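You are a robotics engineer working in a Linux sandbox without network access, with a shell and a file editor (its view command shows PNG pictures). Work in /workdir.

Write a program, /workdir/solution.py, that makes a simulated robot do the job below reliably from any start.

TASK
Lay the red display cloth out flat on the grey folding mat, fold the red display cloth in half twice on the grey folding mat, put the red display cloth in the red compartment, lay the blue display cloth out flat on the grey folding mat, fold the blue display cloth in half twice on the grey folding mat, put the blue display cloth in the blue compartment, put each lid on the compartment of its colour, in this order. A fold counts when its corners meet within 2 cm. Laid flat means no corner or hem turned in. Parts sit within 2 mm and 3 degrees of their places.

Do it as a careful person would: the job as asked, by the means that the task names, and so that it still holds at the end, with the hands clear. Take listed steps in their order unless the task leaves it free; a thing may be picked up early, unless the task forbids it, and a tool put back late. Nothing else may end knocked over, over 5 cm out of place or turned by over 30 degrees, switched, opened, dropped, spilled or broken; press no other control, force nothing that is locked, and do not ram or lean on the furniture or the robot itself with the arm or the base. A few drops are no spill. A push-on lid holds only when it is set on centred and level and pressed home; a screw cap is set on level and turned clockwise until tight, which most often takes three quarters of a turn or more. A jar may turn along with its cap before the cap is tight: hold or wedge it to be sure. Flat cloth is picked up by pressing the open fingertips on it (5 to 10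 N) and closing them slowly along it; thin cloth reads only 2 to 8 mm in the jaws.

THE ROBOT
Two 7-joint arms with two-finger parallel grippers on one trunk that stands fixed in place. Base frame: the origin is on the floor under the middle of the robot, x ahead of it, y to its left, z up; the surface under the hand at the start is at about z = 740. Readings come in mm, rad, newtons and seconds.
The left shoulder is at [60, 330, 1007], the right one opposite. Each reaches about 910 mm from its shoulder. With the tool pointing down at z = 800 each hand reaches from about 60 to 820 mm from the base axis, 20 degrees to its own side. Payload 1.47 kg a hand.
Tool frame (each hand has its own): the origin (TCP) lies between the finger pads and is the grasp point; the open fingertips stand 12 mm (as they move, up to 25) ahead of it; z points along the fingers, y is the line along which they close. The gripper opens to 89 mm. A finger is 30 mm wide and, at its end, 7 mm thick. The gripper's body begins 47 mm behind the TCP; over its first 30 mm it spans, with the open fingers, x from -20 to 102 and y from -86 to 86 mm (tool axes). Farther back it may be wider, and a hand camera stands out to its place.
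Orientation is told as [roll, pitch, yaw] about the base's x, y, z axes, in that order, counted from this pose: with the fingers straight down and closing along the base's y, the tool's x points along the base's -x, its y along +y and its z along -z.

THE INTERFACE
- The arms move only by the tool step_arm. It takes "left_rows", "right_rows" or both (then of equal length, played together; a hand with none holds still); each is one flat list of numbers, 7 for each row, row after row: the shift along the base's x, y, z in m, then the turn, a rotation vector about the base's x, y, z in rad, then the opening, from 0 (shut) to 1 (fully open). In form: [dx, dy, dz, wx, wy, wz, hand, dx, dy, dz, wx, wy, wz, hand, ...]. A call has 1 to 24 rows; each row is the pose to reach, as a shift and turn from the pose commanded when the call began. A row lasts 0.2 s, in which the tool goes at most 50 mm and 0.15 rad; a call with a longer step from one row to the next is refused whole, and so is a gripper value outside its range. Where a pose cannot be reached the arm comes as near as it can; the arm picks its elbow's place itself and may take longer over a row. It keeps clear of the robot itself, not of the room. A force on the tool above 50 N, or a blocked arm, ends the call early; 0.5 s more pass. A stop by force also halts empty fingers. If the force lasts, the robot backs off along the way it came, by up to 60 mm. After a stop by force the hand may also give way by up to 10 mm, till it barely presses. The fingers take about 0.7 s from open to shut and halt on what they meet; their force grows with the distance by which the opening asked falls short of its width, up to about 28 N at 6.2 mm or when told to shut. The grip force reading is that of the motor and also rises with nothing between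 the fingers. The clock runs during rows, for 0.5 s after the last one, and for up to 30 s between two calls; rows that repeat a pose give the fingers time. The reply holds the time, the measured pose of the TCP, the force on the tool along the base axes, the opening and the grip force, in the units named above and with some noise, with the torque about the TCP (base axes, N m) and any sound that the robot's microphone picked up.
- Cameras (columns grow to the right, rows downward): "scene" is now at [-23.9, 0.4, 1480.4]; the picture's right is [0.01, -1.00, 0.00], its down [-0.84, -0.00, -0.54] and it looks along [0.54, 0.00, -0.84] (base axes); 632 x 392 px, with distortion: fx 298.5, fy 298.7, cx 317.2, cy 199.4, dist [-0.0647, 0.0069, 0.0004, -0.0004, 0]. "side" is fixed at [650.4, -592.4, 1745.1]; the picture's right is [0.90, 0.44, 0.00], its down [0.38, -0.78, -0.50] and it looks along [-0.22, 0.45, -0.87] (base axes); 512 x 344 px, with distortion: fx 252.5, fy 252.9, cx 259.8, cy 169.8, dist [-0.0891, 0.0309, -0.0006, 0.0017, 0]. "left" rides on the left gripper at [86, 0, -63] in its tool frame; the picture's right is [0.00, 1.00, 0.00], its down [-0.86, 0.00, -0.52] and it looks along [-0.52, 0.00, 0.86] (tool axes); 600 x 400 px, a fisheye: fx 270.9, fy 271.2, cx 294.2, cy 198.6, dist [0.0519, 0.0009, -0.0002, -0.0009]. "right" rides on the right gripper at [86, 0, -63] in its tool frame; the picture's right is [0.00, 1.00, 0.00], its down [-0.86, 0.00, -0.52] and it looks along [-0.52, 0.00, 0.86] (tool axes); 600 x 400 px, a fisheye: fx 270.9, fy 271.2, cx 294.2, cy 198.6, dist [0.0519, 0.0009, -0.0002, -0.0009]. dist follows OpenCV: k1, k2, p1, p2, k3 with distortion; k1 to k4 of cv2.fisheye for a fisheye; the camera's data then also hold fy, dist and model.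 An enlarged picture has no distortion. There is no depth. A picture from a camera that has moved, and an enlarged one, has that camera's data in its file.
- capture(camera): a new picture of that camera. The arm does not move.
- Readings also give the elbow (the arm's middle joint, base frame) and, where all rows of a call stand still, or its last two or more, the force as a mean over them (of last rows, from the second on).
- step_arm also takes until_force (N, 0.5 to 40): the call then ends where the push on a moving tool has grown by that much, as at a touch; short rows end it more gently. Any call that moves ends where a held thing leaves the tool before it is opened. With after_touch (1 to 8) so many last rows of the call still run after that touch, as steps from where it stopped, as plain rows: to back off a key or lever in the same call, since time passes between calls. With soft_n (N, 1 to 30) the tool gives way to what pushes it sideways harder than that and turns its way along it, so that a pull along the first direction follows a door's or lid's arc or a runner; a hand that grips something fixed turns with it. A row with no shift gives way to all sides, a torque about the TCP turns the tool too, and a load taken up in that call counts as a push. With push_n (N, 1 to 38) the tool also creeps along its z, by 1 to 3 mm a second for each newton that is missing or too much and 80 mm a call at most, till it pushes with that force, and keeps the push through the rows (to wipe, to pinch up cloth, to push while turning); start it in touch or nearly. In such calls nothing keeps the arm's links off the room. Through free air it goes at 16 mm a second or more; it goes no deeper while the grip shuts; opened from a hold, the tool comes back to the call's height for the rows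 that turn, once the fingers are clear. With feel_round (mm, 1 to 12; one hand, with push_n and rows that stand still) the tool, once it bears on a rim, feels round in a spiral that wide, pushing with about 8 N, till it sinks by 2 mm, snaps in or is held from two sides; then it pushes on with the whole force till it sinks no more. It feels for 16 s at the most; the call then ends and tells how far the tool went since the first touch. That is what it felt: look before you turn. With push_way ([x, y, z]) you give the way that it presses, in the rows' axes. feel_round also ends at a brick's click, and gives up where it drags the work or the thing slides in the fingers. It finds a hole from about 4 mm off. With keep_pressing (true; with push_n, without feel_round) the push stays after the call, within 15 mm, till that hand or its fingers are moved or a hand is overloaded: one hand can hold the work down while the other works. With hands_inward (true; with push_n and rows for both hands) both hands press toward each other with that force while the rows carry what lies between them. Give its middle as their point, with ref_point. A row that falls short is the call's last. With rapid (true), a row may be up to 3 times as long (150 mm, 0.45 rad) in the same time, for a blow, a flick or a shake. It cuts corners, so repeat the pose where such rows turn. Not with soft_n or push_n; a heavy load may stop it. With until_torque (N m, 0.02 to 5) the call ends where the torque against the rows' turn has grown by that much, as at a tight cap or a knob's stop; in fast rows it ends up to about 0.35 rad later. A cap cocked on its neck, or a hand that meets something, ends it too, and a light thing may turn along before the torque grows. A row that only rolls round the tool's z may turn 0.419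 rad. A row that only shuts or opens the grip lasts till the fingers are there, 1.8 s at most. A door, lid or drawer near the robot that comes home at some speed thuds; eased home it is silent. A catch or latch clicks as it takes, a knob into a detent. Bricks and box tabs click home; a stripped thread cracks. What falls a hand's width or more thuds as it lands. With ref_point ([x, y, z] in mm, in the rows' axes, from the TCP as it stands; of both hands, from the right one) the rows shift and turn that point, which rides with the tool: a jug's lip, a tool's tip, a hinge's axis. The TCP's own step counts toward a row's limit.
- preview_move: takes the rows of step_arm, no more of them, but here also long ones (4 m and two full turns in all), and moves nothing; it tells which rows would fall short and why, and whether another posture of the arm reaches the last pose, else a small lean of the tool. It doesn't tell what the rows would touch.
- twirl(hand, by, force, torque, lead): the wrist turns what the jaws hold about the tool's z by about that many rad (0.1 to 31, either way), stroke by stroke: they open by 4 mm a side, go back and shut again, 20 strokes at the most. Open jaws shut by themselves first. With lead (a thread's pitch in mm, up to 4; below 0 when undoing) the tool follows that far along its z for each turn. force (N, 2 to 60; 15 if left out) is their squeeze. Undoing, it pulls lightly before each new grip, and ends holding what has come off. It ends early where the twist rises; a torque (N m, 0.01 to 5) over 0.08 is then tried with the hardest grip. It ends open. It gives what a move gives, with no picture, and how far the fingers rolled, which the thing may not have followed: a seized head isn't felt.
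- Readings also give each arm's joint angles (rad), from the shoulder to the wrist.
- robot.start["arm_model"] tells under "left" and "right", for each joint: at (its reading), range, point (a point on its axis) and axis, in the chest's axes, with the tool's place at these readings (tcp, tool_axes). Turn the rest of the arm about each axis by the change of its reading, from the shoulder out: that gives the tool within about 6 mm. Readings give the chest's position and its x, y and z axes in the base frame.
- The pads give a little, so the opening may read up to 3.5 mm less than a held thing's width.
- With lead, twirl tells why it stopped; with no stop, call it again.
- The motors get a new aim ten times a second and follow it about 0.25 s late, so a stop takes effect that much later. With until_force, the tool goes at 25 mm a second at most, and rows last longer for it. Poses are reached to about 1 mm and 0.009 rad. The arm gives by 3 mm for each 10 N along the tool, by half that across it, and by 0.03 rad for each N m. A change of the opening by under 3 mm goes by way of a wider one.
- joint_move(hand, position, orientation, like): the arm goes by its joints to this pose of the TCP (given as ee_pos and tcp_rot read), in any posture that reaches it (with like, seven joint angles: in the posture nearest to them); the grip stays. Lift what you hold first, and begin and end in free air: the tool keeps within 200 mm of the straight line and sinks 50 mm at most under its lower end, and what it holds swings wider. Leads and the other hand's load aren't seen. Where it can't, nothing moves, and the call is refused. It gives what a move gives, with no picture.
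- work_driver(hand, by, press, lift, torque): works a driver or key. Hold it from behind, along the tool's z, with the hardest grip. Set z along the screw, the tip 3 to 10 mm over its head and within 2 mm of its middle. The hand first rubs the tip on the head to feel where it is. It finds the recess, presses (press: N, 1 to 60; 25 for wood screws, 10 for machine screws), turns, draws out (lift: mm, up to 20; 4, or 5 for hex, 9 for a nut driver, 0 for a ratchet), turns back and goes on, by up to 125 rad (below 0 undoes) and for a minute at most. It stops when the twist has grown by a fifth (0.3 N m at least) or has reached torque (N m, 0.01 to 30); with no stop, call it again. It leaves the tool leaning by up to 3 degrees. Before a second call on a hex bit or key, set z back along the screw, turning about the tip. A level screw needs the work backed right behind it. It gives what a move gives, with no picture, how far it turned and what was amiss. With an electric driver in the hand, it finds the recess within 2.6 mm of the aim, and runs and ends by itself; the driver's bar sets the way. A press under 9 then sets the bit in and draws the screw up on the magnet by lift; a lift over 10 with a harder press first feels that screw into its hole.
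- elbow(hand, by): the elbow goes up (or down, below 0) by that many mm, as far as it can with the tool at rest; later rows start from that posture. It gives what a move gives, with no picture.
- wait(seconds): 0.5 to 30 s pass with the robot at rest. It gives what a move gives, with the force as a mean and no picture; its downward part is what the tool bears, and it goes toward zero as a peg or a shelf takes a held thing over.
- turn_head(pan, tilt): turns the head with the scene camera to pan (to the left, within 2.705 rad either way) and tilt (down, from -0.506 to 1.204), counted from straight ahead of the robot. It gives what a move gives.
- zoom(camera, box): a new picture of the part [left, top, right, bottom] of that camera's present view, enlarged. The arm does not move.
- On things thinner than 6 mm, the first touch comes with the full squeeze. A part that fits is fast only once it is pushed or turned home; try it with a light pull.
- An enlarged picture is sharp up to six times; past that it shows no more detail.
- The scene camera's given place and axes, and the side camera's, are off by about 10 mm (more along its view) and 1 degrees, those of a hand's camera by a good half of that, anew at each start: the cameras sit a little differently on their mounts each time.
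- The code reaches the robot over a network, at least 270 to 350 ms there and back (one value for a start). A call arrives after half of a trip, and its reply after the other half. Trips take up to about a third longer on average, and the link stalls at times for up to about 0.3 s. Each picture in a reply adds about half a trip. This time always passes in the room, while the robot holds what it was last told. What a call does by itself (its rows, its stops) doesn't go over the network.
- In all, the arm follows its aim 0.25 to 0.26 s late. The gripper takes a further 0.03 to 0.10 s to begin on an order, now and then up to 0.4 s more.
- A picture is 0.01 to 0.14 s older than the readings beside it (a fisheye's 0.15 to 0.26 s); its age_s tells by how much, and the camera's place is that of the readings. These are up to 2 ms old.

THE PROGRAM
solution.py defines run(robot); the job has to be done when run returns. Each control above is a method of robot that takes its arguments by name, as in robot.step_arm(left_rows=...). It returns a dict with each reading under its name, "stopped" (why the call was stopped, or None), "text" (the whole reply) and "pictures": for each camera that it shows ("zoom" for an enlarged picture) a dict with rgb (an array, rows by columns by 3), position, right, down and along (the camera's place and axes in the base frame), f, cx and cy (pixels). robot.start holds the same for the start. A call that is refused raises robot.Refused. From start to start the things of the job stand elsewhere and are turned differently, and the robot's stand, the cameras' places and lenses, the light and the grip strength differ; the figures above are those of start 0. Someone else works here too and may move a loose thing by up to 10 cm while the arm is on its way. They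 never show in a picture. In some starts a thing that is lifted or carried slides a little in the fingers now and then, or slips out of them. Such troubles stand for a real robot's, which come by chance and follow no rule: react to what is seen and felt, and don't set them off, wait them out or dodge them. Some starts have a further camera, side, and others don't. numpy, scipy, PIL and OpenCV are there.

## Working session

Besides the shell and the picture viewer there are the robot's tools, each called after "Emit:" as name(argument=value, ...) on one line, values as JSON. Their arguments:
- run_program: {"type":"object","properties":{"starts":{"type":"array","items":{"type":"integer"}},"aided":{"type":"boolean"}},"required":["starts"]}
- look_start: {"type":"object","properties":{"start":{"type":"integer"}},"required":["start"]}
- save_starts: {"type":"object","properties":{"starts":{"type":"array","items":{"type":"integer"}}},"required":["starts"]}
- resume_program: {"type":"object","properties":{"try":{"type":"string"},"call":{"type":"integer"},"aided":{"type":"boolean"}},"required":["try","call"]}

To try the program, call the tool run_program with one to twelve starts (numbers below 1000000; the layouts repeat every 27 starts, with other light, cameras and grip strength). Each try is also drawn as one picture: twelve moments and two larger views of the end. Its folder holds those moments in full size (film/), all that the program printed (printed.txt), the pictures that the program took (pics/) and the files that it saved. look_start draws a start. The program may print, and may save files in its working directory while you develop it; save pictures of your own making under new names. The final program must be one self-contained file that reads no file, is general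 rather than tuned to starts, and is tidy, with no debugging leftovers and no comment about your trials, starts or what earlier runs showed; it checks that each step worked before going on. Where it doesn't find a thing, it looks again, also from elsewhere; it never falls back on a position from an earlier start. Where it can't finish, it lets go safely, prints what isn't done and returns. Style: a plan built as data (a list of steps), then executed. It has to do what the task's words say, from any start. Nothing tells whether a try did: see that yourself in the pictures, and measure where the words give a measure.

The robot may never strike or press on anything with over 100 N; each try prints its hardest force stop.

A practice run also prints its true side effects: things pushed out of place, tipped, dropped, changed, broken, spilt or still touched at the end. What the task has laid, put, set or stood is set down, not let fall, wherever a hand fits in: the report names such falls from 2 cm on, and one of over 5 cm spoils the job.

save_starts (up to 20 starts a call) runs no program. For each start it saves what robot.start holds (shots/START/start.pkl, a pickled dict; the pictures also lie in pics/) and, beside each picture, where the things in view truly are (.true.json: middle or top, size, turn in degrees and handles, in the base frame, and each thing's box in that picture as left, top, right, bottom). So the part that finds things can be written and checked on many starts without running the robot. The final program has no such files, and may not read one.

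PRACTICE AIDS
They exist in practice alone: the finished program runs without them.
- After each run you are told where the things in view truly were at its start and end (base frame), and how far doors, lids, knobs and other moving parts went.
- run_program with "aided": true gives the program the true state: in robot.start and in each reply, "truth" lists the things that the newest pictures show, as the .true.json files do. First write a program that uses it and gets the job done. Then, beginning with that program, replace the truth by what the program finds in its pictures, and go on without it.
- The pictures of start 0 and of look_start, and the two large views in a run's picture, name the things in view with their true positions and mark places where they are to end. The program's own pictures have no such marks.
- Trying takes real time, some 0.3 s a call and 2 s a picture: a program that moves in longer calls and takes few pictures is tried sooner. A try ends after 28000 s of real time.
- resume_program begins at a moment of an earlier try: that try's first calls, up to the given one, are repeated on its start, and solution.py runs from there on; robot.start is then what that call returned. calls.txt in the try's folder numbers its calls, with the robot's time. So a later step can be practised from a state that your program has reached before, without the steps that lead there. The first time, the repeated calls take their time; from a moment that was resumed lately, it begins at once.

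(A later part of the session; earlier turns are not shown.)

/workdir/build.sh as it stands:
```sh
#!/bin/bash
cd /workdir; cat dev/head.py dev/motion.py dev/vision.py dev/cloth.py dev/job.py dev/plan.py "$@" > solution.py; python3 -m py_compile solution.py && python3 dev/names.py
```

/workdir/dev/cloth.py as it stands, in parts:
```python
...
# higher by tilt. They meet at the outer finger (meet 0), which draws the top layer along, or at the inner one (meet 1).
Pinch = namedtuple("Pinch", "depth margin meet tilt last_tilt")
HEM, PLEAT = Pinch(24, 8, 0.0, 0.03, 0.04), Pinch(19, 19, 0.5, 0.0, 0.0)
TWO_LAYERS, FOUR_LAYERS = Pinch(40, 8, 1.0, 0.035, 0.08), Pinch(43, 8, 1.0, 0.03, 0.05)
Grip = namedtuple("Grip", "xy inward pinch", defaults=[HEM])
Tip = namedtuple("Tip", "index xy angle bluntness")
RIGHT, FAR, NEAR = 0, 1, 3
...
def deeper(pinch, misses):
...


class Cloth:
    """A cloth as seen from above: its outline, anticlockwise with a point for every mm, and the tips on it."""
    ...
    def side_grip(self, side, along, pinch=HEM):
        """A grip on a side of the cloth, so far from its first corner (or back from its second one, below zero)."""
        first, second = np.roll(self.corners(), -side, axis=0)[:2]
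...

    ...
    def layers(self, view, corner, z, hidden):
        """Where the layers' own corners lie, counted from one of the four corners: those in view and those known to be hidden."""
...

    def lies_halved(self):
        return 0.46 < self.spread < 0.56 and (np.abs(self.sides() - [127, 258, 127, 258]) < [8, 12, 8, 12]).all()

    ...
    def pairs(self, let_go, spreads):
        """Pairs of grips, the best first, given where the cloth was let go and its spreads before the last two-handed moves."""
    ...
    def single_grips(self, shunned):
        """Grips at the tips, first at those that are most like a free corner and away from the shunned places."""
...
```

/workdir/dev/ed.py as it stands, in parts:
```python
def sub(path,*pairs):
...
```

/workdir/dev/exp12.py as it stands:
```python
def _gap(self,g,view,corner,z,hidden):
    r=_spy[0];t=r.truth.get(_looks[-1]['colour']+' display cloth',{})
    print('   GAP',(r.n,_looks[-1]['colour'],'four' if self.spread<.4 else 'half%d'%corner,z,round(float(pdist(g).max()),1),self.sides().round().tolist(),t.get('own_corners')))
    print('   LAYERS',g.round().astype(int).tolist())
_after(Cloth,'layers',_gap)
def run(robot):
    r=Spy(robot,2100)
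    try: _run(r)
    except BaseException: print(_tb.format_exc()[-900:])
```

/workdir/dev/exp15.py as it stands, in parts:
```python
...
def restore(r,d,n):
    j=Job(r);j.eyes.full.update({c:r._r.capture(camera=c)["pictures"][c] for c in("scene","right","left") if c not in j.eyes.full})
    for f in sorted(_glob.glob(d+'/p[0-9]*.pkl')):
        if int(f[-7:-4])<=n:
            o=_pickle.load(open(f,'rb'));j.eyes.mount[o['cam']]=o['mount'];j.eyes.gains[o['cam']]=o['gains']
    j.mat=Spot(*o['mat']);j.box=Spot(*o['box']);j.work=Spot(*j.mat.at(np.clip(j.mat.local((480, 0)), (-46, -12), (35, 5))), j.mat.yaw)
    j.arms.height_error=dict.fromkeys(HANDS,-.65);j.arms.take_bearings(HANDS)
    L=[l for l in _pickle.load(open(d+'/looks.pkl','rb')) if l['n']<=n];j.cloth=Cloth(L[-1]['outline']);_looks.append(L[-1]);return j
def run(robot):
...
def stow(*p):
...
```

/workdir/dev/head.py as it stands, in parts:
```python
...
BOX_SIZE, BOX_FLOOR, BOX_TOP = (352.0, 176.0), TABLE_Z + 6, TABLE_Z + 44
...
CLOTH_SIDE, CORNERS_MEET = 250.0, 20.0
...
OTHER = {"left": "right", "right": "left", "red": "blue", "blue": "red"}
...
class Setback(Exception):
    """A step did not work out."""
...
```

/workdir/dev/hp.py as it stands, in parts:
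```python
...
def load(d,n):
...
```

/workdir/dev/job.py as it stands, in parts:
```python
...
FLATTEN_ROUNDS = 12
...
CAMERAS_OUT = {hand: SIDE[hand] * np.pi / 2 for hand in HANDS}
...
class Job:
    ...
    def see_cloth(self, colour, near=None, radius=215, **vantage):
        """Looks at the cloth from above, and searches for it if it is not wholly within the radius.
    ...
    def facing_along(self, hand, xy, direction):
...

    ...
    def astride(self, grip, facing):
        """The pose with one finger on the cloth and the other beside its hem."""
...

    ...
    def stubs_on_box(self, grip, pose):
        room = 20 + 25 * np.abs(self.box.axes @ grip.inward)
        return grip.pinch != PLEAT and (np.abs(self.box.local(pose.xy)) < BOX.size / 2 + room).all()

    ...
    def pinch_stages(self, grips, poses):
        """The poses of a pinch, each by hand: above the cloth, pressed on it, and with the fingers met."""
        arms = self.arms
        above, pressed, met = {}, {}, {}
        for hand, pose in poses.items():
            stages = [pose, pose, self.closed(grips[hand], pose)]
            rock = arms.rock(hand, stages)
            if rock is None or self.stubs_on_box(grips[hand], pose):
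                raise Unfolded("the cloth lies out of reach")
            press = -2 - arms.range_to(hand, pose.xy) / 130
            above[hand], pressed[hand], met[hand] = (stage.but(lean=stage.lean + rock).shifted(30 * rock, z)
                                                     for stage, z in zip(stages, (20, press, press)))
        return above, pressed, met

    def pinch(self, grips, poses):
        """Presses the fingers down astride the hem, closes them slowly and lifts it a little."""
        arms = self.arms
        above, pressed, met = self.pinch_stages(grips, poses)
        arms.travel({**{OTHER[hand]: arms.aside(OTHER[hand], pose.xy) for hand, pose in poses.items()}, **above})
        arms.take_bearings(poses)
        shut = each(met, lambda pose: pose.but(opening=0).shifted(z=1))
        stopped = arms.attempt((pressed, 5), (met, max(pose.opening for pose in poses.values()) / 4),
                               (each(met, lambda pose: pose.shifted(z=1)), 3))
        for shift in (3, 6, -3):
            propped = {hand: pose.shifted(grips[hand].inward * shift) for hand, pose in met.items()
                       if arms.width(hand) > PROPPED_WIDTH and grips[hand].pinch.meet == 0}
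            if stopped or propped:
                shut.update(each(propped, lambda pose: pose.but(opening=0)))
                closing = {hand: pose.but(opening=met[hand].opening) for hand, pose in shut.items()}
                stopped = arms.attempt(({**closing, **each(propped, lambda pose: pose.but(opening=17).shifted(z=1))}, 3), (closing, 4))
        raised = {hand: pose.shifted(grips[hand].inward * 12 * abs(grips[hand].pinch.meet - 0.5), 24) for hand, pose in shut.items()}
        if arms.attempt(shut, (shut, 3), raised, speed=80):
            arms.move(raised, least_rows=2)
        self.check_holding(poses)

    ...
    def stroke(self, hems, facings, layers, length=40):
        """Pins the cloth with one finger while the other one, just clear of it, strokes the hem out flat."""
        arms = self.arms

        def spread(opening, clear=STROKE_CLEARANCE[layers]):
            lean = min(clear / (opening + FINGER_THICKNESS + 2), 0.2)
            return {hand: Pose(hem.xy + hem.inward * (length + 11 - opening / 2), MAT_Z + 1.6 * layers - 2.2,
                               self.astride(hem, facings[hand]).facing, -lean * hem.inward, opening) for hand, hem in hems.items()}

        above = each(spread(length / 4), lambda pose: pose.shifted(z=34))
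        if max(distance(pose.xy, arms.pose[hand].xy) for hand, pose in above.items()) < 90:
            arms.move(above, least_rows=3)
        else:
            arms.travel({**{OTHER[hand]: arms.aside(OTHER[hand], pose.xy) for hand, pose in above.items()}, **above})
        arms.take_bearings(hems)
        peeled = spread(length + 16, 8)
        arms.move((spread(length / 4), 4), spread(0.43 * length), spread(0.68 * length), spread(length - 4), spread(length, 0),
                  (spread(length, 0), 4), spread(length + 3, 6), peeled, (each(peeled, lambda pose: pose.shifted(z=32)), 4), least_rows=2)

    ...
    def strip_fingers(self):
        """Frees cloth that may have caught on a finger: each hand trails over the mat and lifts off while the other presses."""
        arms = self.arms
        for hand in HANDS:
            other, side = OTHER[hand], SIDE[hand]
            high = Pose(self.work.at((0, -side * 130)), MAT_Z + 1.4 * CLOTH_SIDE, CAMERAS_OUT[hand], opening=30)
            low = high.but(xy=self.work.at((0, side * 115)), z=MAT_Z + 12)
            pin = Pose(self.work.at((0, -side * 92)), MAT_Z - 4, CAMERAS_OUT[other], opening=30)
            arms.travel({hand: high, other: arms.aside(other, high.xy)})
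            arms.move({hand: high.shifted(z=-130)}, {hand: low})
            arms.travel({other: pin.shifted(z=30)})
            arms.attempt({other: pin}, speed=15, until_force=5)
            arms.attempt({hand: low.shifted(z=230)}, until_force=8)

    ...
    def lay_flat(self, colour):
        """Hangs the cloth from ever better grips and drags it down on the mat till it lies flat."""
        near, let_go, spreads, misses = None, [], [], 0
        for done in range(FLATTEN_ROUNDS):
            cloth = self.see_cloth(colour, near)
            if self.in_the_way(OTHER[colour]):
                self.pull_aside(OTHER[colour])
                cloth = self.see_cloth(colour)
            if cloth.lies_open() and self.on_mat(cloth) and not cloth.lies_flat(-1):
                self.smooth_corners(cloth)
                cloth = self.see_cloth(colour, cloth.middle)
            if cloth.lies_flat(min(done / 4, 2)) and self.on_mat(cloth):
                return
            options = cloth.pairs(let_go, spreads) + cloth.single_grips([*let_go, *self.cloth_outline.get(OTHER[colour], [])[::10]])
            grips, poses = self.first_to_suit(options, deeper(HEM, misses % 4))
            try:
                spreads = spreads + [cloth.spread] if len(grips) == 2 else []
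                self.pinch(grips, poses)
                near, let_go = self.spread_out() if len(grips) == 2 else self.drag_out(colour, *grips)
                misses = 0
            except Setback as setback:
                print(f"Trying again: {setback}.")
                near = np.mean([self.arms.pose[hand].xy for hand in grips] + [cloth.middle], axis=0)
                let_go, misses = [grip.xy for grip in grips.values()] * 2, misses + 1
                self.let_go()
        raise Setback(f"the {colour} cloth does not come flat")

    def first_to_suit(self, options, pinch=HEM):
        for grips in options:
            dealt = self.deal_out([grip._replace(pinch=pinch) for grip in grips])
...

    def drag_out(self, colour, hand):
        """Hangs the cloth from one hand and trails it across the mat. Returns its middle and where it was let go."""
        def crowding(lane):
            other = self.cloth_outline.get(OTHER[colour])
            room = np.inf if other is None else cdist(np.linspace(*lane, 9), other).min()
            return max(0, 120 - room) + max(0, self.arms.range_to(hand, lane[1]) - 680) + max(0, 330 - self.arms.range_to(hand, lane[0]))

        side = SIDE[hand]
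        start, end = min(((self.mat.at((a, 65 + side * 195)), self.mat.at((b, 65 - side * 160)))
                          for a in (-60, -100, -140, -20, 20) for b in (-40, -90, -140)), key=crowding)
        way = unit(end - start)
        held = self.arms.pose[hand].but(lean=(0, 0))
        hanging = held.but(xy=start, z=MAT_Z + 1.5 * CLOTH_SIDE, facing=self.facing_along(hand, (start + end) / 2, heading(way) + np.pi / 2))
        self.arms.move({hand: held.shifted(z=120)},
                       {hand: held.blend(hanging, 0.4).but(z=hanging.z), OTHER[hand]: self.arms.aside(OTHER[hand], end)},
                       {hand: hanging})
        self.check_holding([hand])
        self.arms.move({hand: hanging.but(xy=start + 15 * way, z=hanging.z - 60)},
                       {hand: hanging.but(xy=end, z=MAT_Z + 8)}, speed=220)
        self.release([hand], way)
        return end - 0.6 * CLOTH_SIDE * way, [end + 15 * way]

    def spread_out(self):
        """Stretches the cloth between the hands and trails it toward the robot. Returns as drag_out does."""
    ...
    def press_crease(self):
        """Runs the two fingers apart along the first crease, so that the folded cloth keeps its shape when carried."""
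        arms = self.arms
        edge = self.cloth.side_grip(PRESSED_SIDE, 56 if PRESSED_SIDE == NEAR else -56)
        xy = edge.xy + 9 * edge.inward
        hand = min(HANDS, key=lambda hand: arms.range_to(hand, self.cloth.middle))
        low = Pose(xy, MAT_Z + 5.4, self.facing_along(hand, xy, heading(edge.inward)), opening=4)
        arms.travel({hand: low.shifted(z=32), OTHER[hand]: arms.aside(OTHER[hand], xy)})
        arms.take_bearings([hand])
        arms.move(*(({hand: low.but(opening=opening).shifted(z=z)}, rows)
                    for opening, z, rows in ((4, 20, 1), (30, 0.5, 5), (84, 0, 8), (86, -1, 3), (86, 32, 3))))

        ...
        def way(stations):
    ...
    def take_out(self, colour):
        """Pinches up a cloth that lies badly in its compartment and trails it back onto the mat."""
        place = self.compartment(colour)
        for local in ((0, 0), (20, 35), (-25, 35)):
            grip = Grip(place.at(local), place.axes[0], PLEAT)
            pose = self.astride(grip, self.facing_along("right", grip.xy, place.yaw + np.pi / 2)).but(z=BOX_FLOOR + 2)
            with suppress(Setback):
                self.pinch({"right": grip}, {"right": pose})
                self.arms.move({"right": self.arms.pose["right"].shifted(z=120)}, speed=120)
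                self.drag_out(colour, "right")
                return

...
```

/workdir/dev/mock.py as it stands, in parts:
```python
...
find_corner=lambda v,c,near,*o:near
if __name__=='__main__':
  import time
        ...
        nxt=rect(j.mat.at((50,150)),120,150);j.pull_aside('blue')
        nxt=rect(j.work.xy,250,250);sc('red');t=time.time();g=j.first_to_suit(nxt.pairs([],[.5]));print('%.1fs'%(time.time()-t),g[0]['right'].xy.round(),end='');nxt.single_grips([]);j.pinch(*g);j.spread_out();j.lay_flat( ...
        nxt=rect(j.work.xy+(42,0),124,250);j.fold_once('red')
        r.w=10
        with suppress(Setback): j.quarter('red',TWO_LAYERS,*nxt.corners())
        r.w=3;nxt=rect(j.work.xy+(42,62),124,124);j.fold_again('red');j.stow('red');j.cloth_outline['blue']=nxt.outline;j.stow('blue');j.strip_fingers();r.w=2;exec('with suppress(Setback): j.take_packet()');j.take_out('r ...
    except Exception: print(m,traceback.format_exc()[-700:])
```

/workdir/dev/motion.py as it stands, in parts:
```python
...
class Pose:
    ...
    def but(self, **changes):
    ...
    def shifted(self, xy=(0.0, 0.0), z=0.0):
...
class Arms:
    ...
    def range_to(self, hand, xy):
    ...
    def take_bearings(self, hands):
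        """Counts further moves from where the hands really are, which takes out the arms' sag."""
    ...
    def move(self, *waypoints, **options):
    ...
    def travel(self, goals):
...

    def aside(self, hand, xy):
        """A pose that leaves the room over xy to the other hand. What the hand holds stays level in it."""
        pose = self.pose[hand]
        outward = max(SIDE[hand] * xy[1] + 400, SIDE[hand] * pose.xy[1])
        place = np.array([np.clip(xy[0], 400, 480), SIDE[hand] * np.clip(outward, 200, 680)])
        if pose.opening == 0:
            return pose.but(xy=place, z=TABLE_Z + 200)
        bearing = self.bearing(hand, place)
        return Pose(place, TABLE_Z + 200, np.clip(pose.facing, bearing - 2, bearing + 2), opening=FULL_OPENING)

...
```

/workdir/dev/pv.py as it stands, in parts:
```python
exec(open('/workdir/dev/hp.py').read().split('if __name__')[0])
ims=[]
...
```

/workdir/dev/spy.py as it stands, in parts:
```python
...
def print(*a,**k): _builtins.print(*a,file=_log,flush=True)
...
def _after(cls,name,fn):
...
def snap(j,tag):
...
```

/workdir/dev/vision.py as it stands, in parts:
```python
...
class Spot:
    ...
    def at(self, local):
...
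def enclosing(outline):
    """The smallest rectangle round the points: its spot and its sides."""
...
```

```bash
cd /workdir/dev; python3 - <<'E'
from ed import sub
sub('cloth',
('''Pinch = namedtuple''','''Grip = namedtuple'''),
'''# The fingertips press hard, or else stay at the height skim, where they take nothing but the top one of several layers.
Pinch = namedtuple("Pinch", "depth margin meet tilt last_tilt skim", defaults=[None])
HEM, PLEAT = Pinch(24, 8, 0.0, 0.03, 0.04), Pinch(19, 19, 0.5, 0.0, 0.0)
TWO_LAYERS, FOUR_LAYERS = Pinch(40, 8, 1.0, 0.035, 0.08), Pinch(43, 8, 1.0, 0.03, 0.05)
TOP_OF = {layers: Pinch(42, -9, 0.3, -0.01, -0.02, 1.1 * layers - 1.2) for layers in (2, 3, 4)}
''',
'''    def lies_halved(self):''','''    def lies_folded(self):
        return 0.22 < self.spread < 0.6 and self.spread * CLOTH_SIDE ** 2 > 0.86 * enclosing(self.outline)[1].prod()

    def lies_halved(self):''')
sub('job',
"press = -2 - arms.range_to(hand, pose.xy) / 130","press = grips[hand].pinch.skim or -2 - arms.range_to(hand, pose.xy) / 130",
'''        arms.travel({**{OTHER[hand]: arms.aside(OTHER[hand], pose.xy) for hand, pose in poses.items()}, **above})
        arms.take_bearings(poses)''','''        arms.approach(above)
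        arms.take_bearings(poses)''',
'''            arms.travel({**{OTHER[hand]: arms.aside(OTHER[hand], pose.xy) for hand, pose in above.items()}, **above})''','''            arms.approach(above)''',
"arms.travel({hand: low.shifted(z=32), OTHER[hand]: arms.aside(OTHER[hand], xy)})","arms.approach({hand: low.shifted(z=32)})",
"arms.travel({hand: high, other: arms.aside(other, high.xy)})","arms.approach({hand: high})",
"return grip.pinch != PLEAT and (np.abs","return grip.pinch.meet != PLEAT.meet and (np.abs",
('''            options = cloth.pairs(let_go, spreads)''','''        raise Setback(f"the {colour} cloth does not come flat")'''),
'''            options = cloth.pairs(let_go, spreads) + cloth.single_grips([*let_go, *self.cloth_outline.get(OTHER[colour], [])[::10]])
            grips, poses = self.first_to_suit(options, deeper(HEM, misses % 4))
            try:
                if not done and cloth.lies_folded():
                    spreads, (near, let_go) = [cloth.spread], self.unfold(colour, cloth)
                    continue
                spreads = spreads + [cloth.spread] if len(grips) == 2 else []
                self.pinch(grips, poses)
                near, let_go = self.spread_out() if len(grips) == 2 else self.drag_out(colour, *grips)
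                misses = 0
            except Setback as setback:
                print(f"Trying again: {setback}.")
                near = np.mean([self.arms.pose[hand].xy for hand in grips] + [cloth.middle], axis=0)
                let_go, misses = [grip.xy for grip in grips.values()] * 2, misses + 1
                self.let_go()
''',
'''    def drag_out(self, colour, hand):''','''    def unfold(self, colour, cloth):
        """Takes a folded cloth by the corners of its top layers and spreads it. Returns as drag_out does."""
        def take(hand, along, layers):
            grip = cloth.side_grip(FAR, along, TOP_OF[layers])
            self.pinch({hand: grip}, {hand: self.astride(grip, CAMERAS_OUT[hand])})

        in_four = cloth.spread < 0.4
        try:
            take("right", *((-24, 4) if in_four else (20, 2)))
        except Setback:
            self.let_go()
            take("left", -24, 4 if in_four else 2)
            return self.drag_out(colour, "left")
        if in_four:
            held = self.arms.pose["right"]
            self.arms.move({"right": held.shifted((-20, -70), 50)}, {"right": held.shifted((-30, -205), 30).but(lean=(0, 0))}, speed=150)
        take("left", -20, 3 if in_four else 2)
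        return self.spread_out()

    def drag_out(self, colour, hand):''',
('''        for local in ((0, 0), (20, 35), (-25, 35)):''','''            with suppress(Setback):
                self.pinch({"right": grip}'''),
'''        for local, skim in (((-34, 32), TOP_OF[4].skim), ((0, 0), None), ((20, 35), None), ((-25, 35), None)):
            grip = Grip(place.at(local), place.axes[0], PLEAT._replace(skim=skim))
            pose = self.astride(grip, self.facing_along("right", grip.xy, place.yaw + np.pi / 2)).but(z=BOX_FLOOR + (0 if skim else 2))
''')
sub('motion','''    def aside(self, hand, xy):''','''    def approach(self, goals):
        """Travels to the goals, while a hand that has none and holds nothing makes way."""
        idle = {OTHER[hand]: self.aside(OTHER[hand], pose.xy) for hand, pose in goals.items() if self.pose[OTHER[hand]].opening > 0}
        self.travel({**idle, **goals})

    def aside(self, hand, xy):''')
E
cd ..; sed -i "s/j.fold_again('red');j.stow/j.fold_again('red');j.unfold('red',nxt);j.stow/; s/j.fold_once('red')$/j.fold_once('red');j.unfold('red',nxt)/" dev/mock.py;  timeout 500 python3 dev/mock.py; ./build.sh dev/spy.py dev/exp12.py dev/exp15.py
cat > dev/queue.txt <<'E'
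044_start13 102 _after(Job,'pinch',lambda j,*a:snap(j,'p'));_after(Arms,'approach',lambda *a:snap(j,'a'));FLATTEN_ROUNDS=1;print(j.cloth.lies_folded());j.see_cloth(col,j.unfold(col,j.cloth)[0])
044_start13 102 stow(43,8,1.0,0.03,0.05);snap(j,'box');j.take_out(col);j.see_cloth(col)
E
python3 - <<'E'
exec(open('/workdir/dev/hp.py').read().split('if __name__')[0])
A=[];B=[]
for d in glob.glob('/workdir/runs/04[2-4]_*'):
    L=pickle.load(open(d+'/looks.pkl','rb'))
    for a,b in zip([dict(step='')]+L,L):
        if b['step']=='lay_flat' and a['step']!='lay_flat':
            c=Cloth(b['outline']);(A if a['step'] and a['colour']==b['colour'] and np.abs(np.subtract(a['truth']['own_corners'],b['truth']['own_corners'])).max()<10 else B).append(round(c.spread*62500/enclosing(c.outline)[1].prod(),2))
print(np.sort(A),np.sort(B))
E
```

```text
0.0s [600. -36.](440, 86) ok 1356
0.0s [ 605. -169.](490, -64) ok 1430
0.1s [469. -36.](640, 86) ok 1301
0.1s [719. -86.](640, 36) ok 1291
0.0s [ 669. -169.](590, -64) ok 1420
0.1s [ 600. -219.](440, -114) ok 1399
0.0s [ 619. -119.](540, -14) ok 1417
[0.78 0.83 0.84 0.86 0.89 0.89 0.89 0.89 0.89 0.9  0.9  0.9  0.91 0.91
 0.91 0.91 0.92 0.92 0.93 0.93 0.93 0.93 0.94 0.94 0.94 0.95 0.95 0.96
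 0.96 0.96 0.97] [0.59 0.59 0.59 0.59 0.59 0.6  0.6  0.6  0.6  0.61 0.61 0.61 0.63 0.64
 0.64 0.64 0.65 0.65 0.66 0.66 0.66 0.66 0.66 0.66 0.66 0.66 0.66 0.67
 0.68 0.68 0.68 0.68 0.68 0.68 0.69 0.7  0.7  0.71 0.71 0.71 0.72 0.72
 0.72 0.72 0.73 0.73 0.73 0.74 0.75 0.75 0.75 0.75 0.76 0.76 0.76 0.77
 0.77 0.78 0.84 0.88 0.93 0.93 0.93 0.93 0.94 0.94 0.97]
```

Emit:
resume_program(try="044_start13", call=102, aided=true)

```text
start 13: the program ran to its end; ended at 308 s after 13 calls; force stops 0; side effects: display cloth red is still touched; picture: runs/056_start13/film.png
truly, at the start (base frame, mm): red display cloth middle [338.0, 441.0, 758.0], its own corners [[365.0, 408.0, 742.0], [362.0, 349.0, 763.0], [270.0, 352.0, 741.0], [387.0, 505.0, 770.0]], 25% lying open; grey folding mat top [440.0, 86.0, 742.0], turned -90.0 degrees; red compartment top [337.0, -197.0, 746.0], turned -90.0 degrees; blue display cloth middle [533.0, 361.0, 759.0], its own corners [[490.0, 376.0, 741.0], [501.0, 442.0, 751.0], [634.0, 409.0, 741.0], [497.0, 300.0, 772.0]], 25% lying open; blue compartment top [513.0, -197.0, 746.0], turned -90.0 degrees; red box lid middle [587.0, -450.0, 756.0], turned -159.0 degrees; blue box lid middle [343.0, -453.0, 756.0], turned -101.0 degrees; cloth box middle [425.0, -197.0, 762.0], turned -90.0 degrees
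truly, at the end (base frame, mm): red display cloth middle [502.0, 84.0, 755.0], its own corners [[513.0, 10.0, 789.0], [561.0, 159.0, 762.0], [568.0, 165.0, 755.0], [570.0, 165.0, 744.0]], 34% lying open; grey folding mat top [440.0, 86.0, 742.0], turned -90.0 degrees; red compartment top [337.0, -197.0, 746.0], turned -90.0 degrees; blue display cloth middle [533.0, 361.0, 759.0], its own corners [[490.0, 376.0, 741.0], [501.0, 442.0, 751.0], [634.0, 409.0, 741.0], [497.0, 300.0, 772.0]], 25% lying open; blue compartment top [513.0, -197.0, 746.0], turned -90.0 degrees; red box lid middle [587.0, -450.0, 756.0], turned -159.0 degrees; blue box lid middle [343.0, -453.0, 756.0], turned -101.0 degrees; cloth box middle [425.0, -197.0, 762.0], turned -90.0 degrees
```

Emit:
resume_program(try="044_start13", call=102, aided=true)

```text
start 13: the program ran to its end; ended at 350 s after 26 calls; force stops 0; side effects: none; picture: runs/057_start13/film.png
truly, at the start (base frame, mm): red display cloth middle [338.0, 441.0, 758.0], its own corners [[365.0, 408.0, 742.0], [362.0, 349.0, 763.0], [270.0, 352.0, 741.0], [387.0, 505.0, 770.0]], 25% lying open; grey folding mat top [440.0, 86.0, 742.0], turned -90.0 degrees; red compartment top [337.0, -197.0, 746.0], turned -90.0 degrees; blue display cloth middle [533.0, 361.0, 759.0], its own corners [[490.0, 376.0, 741.0], [501.0, 442.0, 751.0], [634.0, 409.0, 741.0], [497.0, 300.0, 772.0]], 25% lying open; blue compartment top [513.0, -197.0, 746.0], turned -90.0 degrees; red box lid middle [587.0, -450.0, 756.0], turned -159.0 degrees; blue box lid middle [343.0, -453.0, 756.0], turned -101.0 degrees; cloth box middle [425.0, -197.0, 762.0], turned -90.0 degrees
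truly, at the end (base frame, mm): red display cloth middle [324.0, 243.0, 745.0], its own corners [[268.0, 299.0, 754.0], [270.0, 287.0, 748.0], [286.0, 116.0, 758.0], [267.0, 122.0, 746.0]], 44% lying open; grey folding mat top [440.0, 86.0, 742.0], turned -90.0 degrees; red compartment top [337.0, -197.0, 746.0], turned -90.0 degrees; blue display cloth middle [533.0, 361.0, 759.0], its own corners [[490.0, 376.0, 741.0], [501.0, 442.0, 751.0], [634.0, 409.0, 741.0], [497.0, 300.0, 772.0]], 25% lying open; blue compartment top [513.0, -197.0, 746.0], turned -90.0 degrees; red box lid middle [587.0, -450.0, 756.0], turned -159.0 degrees; blue box lid middle [343.0, -453.0, 756.0], turned -101.0 degrees
```

```bash
cd /workdir; for d in $(ls -d runs/05[67]_*); do  cat $d/log.txt | sed -E 's/ j[-0-9.,]+//g; s/\.0//g' | grep "SNAP\|pinch<.*g[0-9]\|Error\|CLOTH\|Setback"| cut -c1-150; done; python3 dev/m.py 5 300 runs/056_*/p0*.png runs/057_*/p0*.png
```

```text
#1 pinch<take  r6 t282.6 | L n13 [481.5,604.8,955.4] F[0,-1,-1] w88.3 g0 | R n13 [529.7,201.5,790.1] F[0,0,0] w32.4 g0
   SNAP ('a', 2, 'red', [[552, 214, 754], [549, 227, 750], [555, 218, 753], [555, 219, 744]], 757, 32.4)
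#3 pinch<take  r16 t287.3 | R n17 [536.3,204.4,771.4] F[-1,0,4] w3 g5
#4 pinch<take  r31 t294.1 | R n6 [533.7,202.4,793.2] F[0,0,0] w3 g4
   SNAP ('p', 5, 'red', [[542, 214, 758], [553, 227, 750], [558, 219, 753], [558, 219, 744]], 780, 3)
#7 pinch<take  r45 t301.2 | L n15 [530.5,202.9,788.3] F[0,1,0] w33.3 g0
   SNAP ('a', 8, 'red', [[513, 10, 789], [561, 159, 762], [568, 165, 755], [570, 165, 744]], 810, 33.3)
#9 pinch<take  r53 t306 | L n17 [533.4,207.2,769.7] F[0,-1,0] w3.5 g0
#10 pinch<take  r56 t308 | L n6 [531.6,207,792.8] F[0,-1,1] w0.4 g23
    raise Setback("the cloth is not in the fingers")
<run_path>.Setback: the cloth is not in the fingers
#1 pinch<take_packet  r5 t281.8 | L n13 [444.3,573.6,954.8] F[0,0,0] w88.1 g0 | R n13 [442.9,170.6,787.7] F[1,0,0] w50.4 g0
#2 pinch<take_packet  r16 t286.8 | R n21 [467.7,179.2,769.6] F[-4,-1,14] w9.9 g11
#3 pinch<take_packet  r24 t289 | R n6 [474.4,174.9,782.4] F[0,0,1] w6.3 g17
   SNAP ('up', 4, 'red', [[558, 219, 754], [553, 231, 750], [558, 227, 753], [560, 225, 744]], 785, 6.3)
   SNAP ('box', 12, 'red', [[267, -138, 758], [259, -142, 754], [261, -137, 758], [265, -133, 749]], 775, 88.6)
#13 pinch<take_out  r67 t309.7 | L n14 [401,571.2,954] F[0,1,0] w88.1 g0 | R n14 [304.2,-164,787] F[-1,0,0] w37.8 g0
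#14 pinch<take_out  r89 t321.2 | R n18 [299,-163.9,776.7] F[-1,1,1] w4.8 g5
#15 pinch<take_out  r95 t323.4 | R n6 [298.5,-164.6,801.3] F[0,0,0] w3.9 g28
   CLOTH red spread 0.45 sides [127. 226. 126. 226.] cut [10.  4.  4.  4.] TRUE 0.44 763 [[268, 299, 754], [270, 287, 748], [286, 116, 758], [267, 122
```

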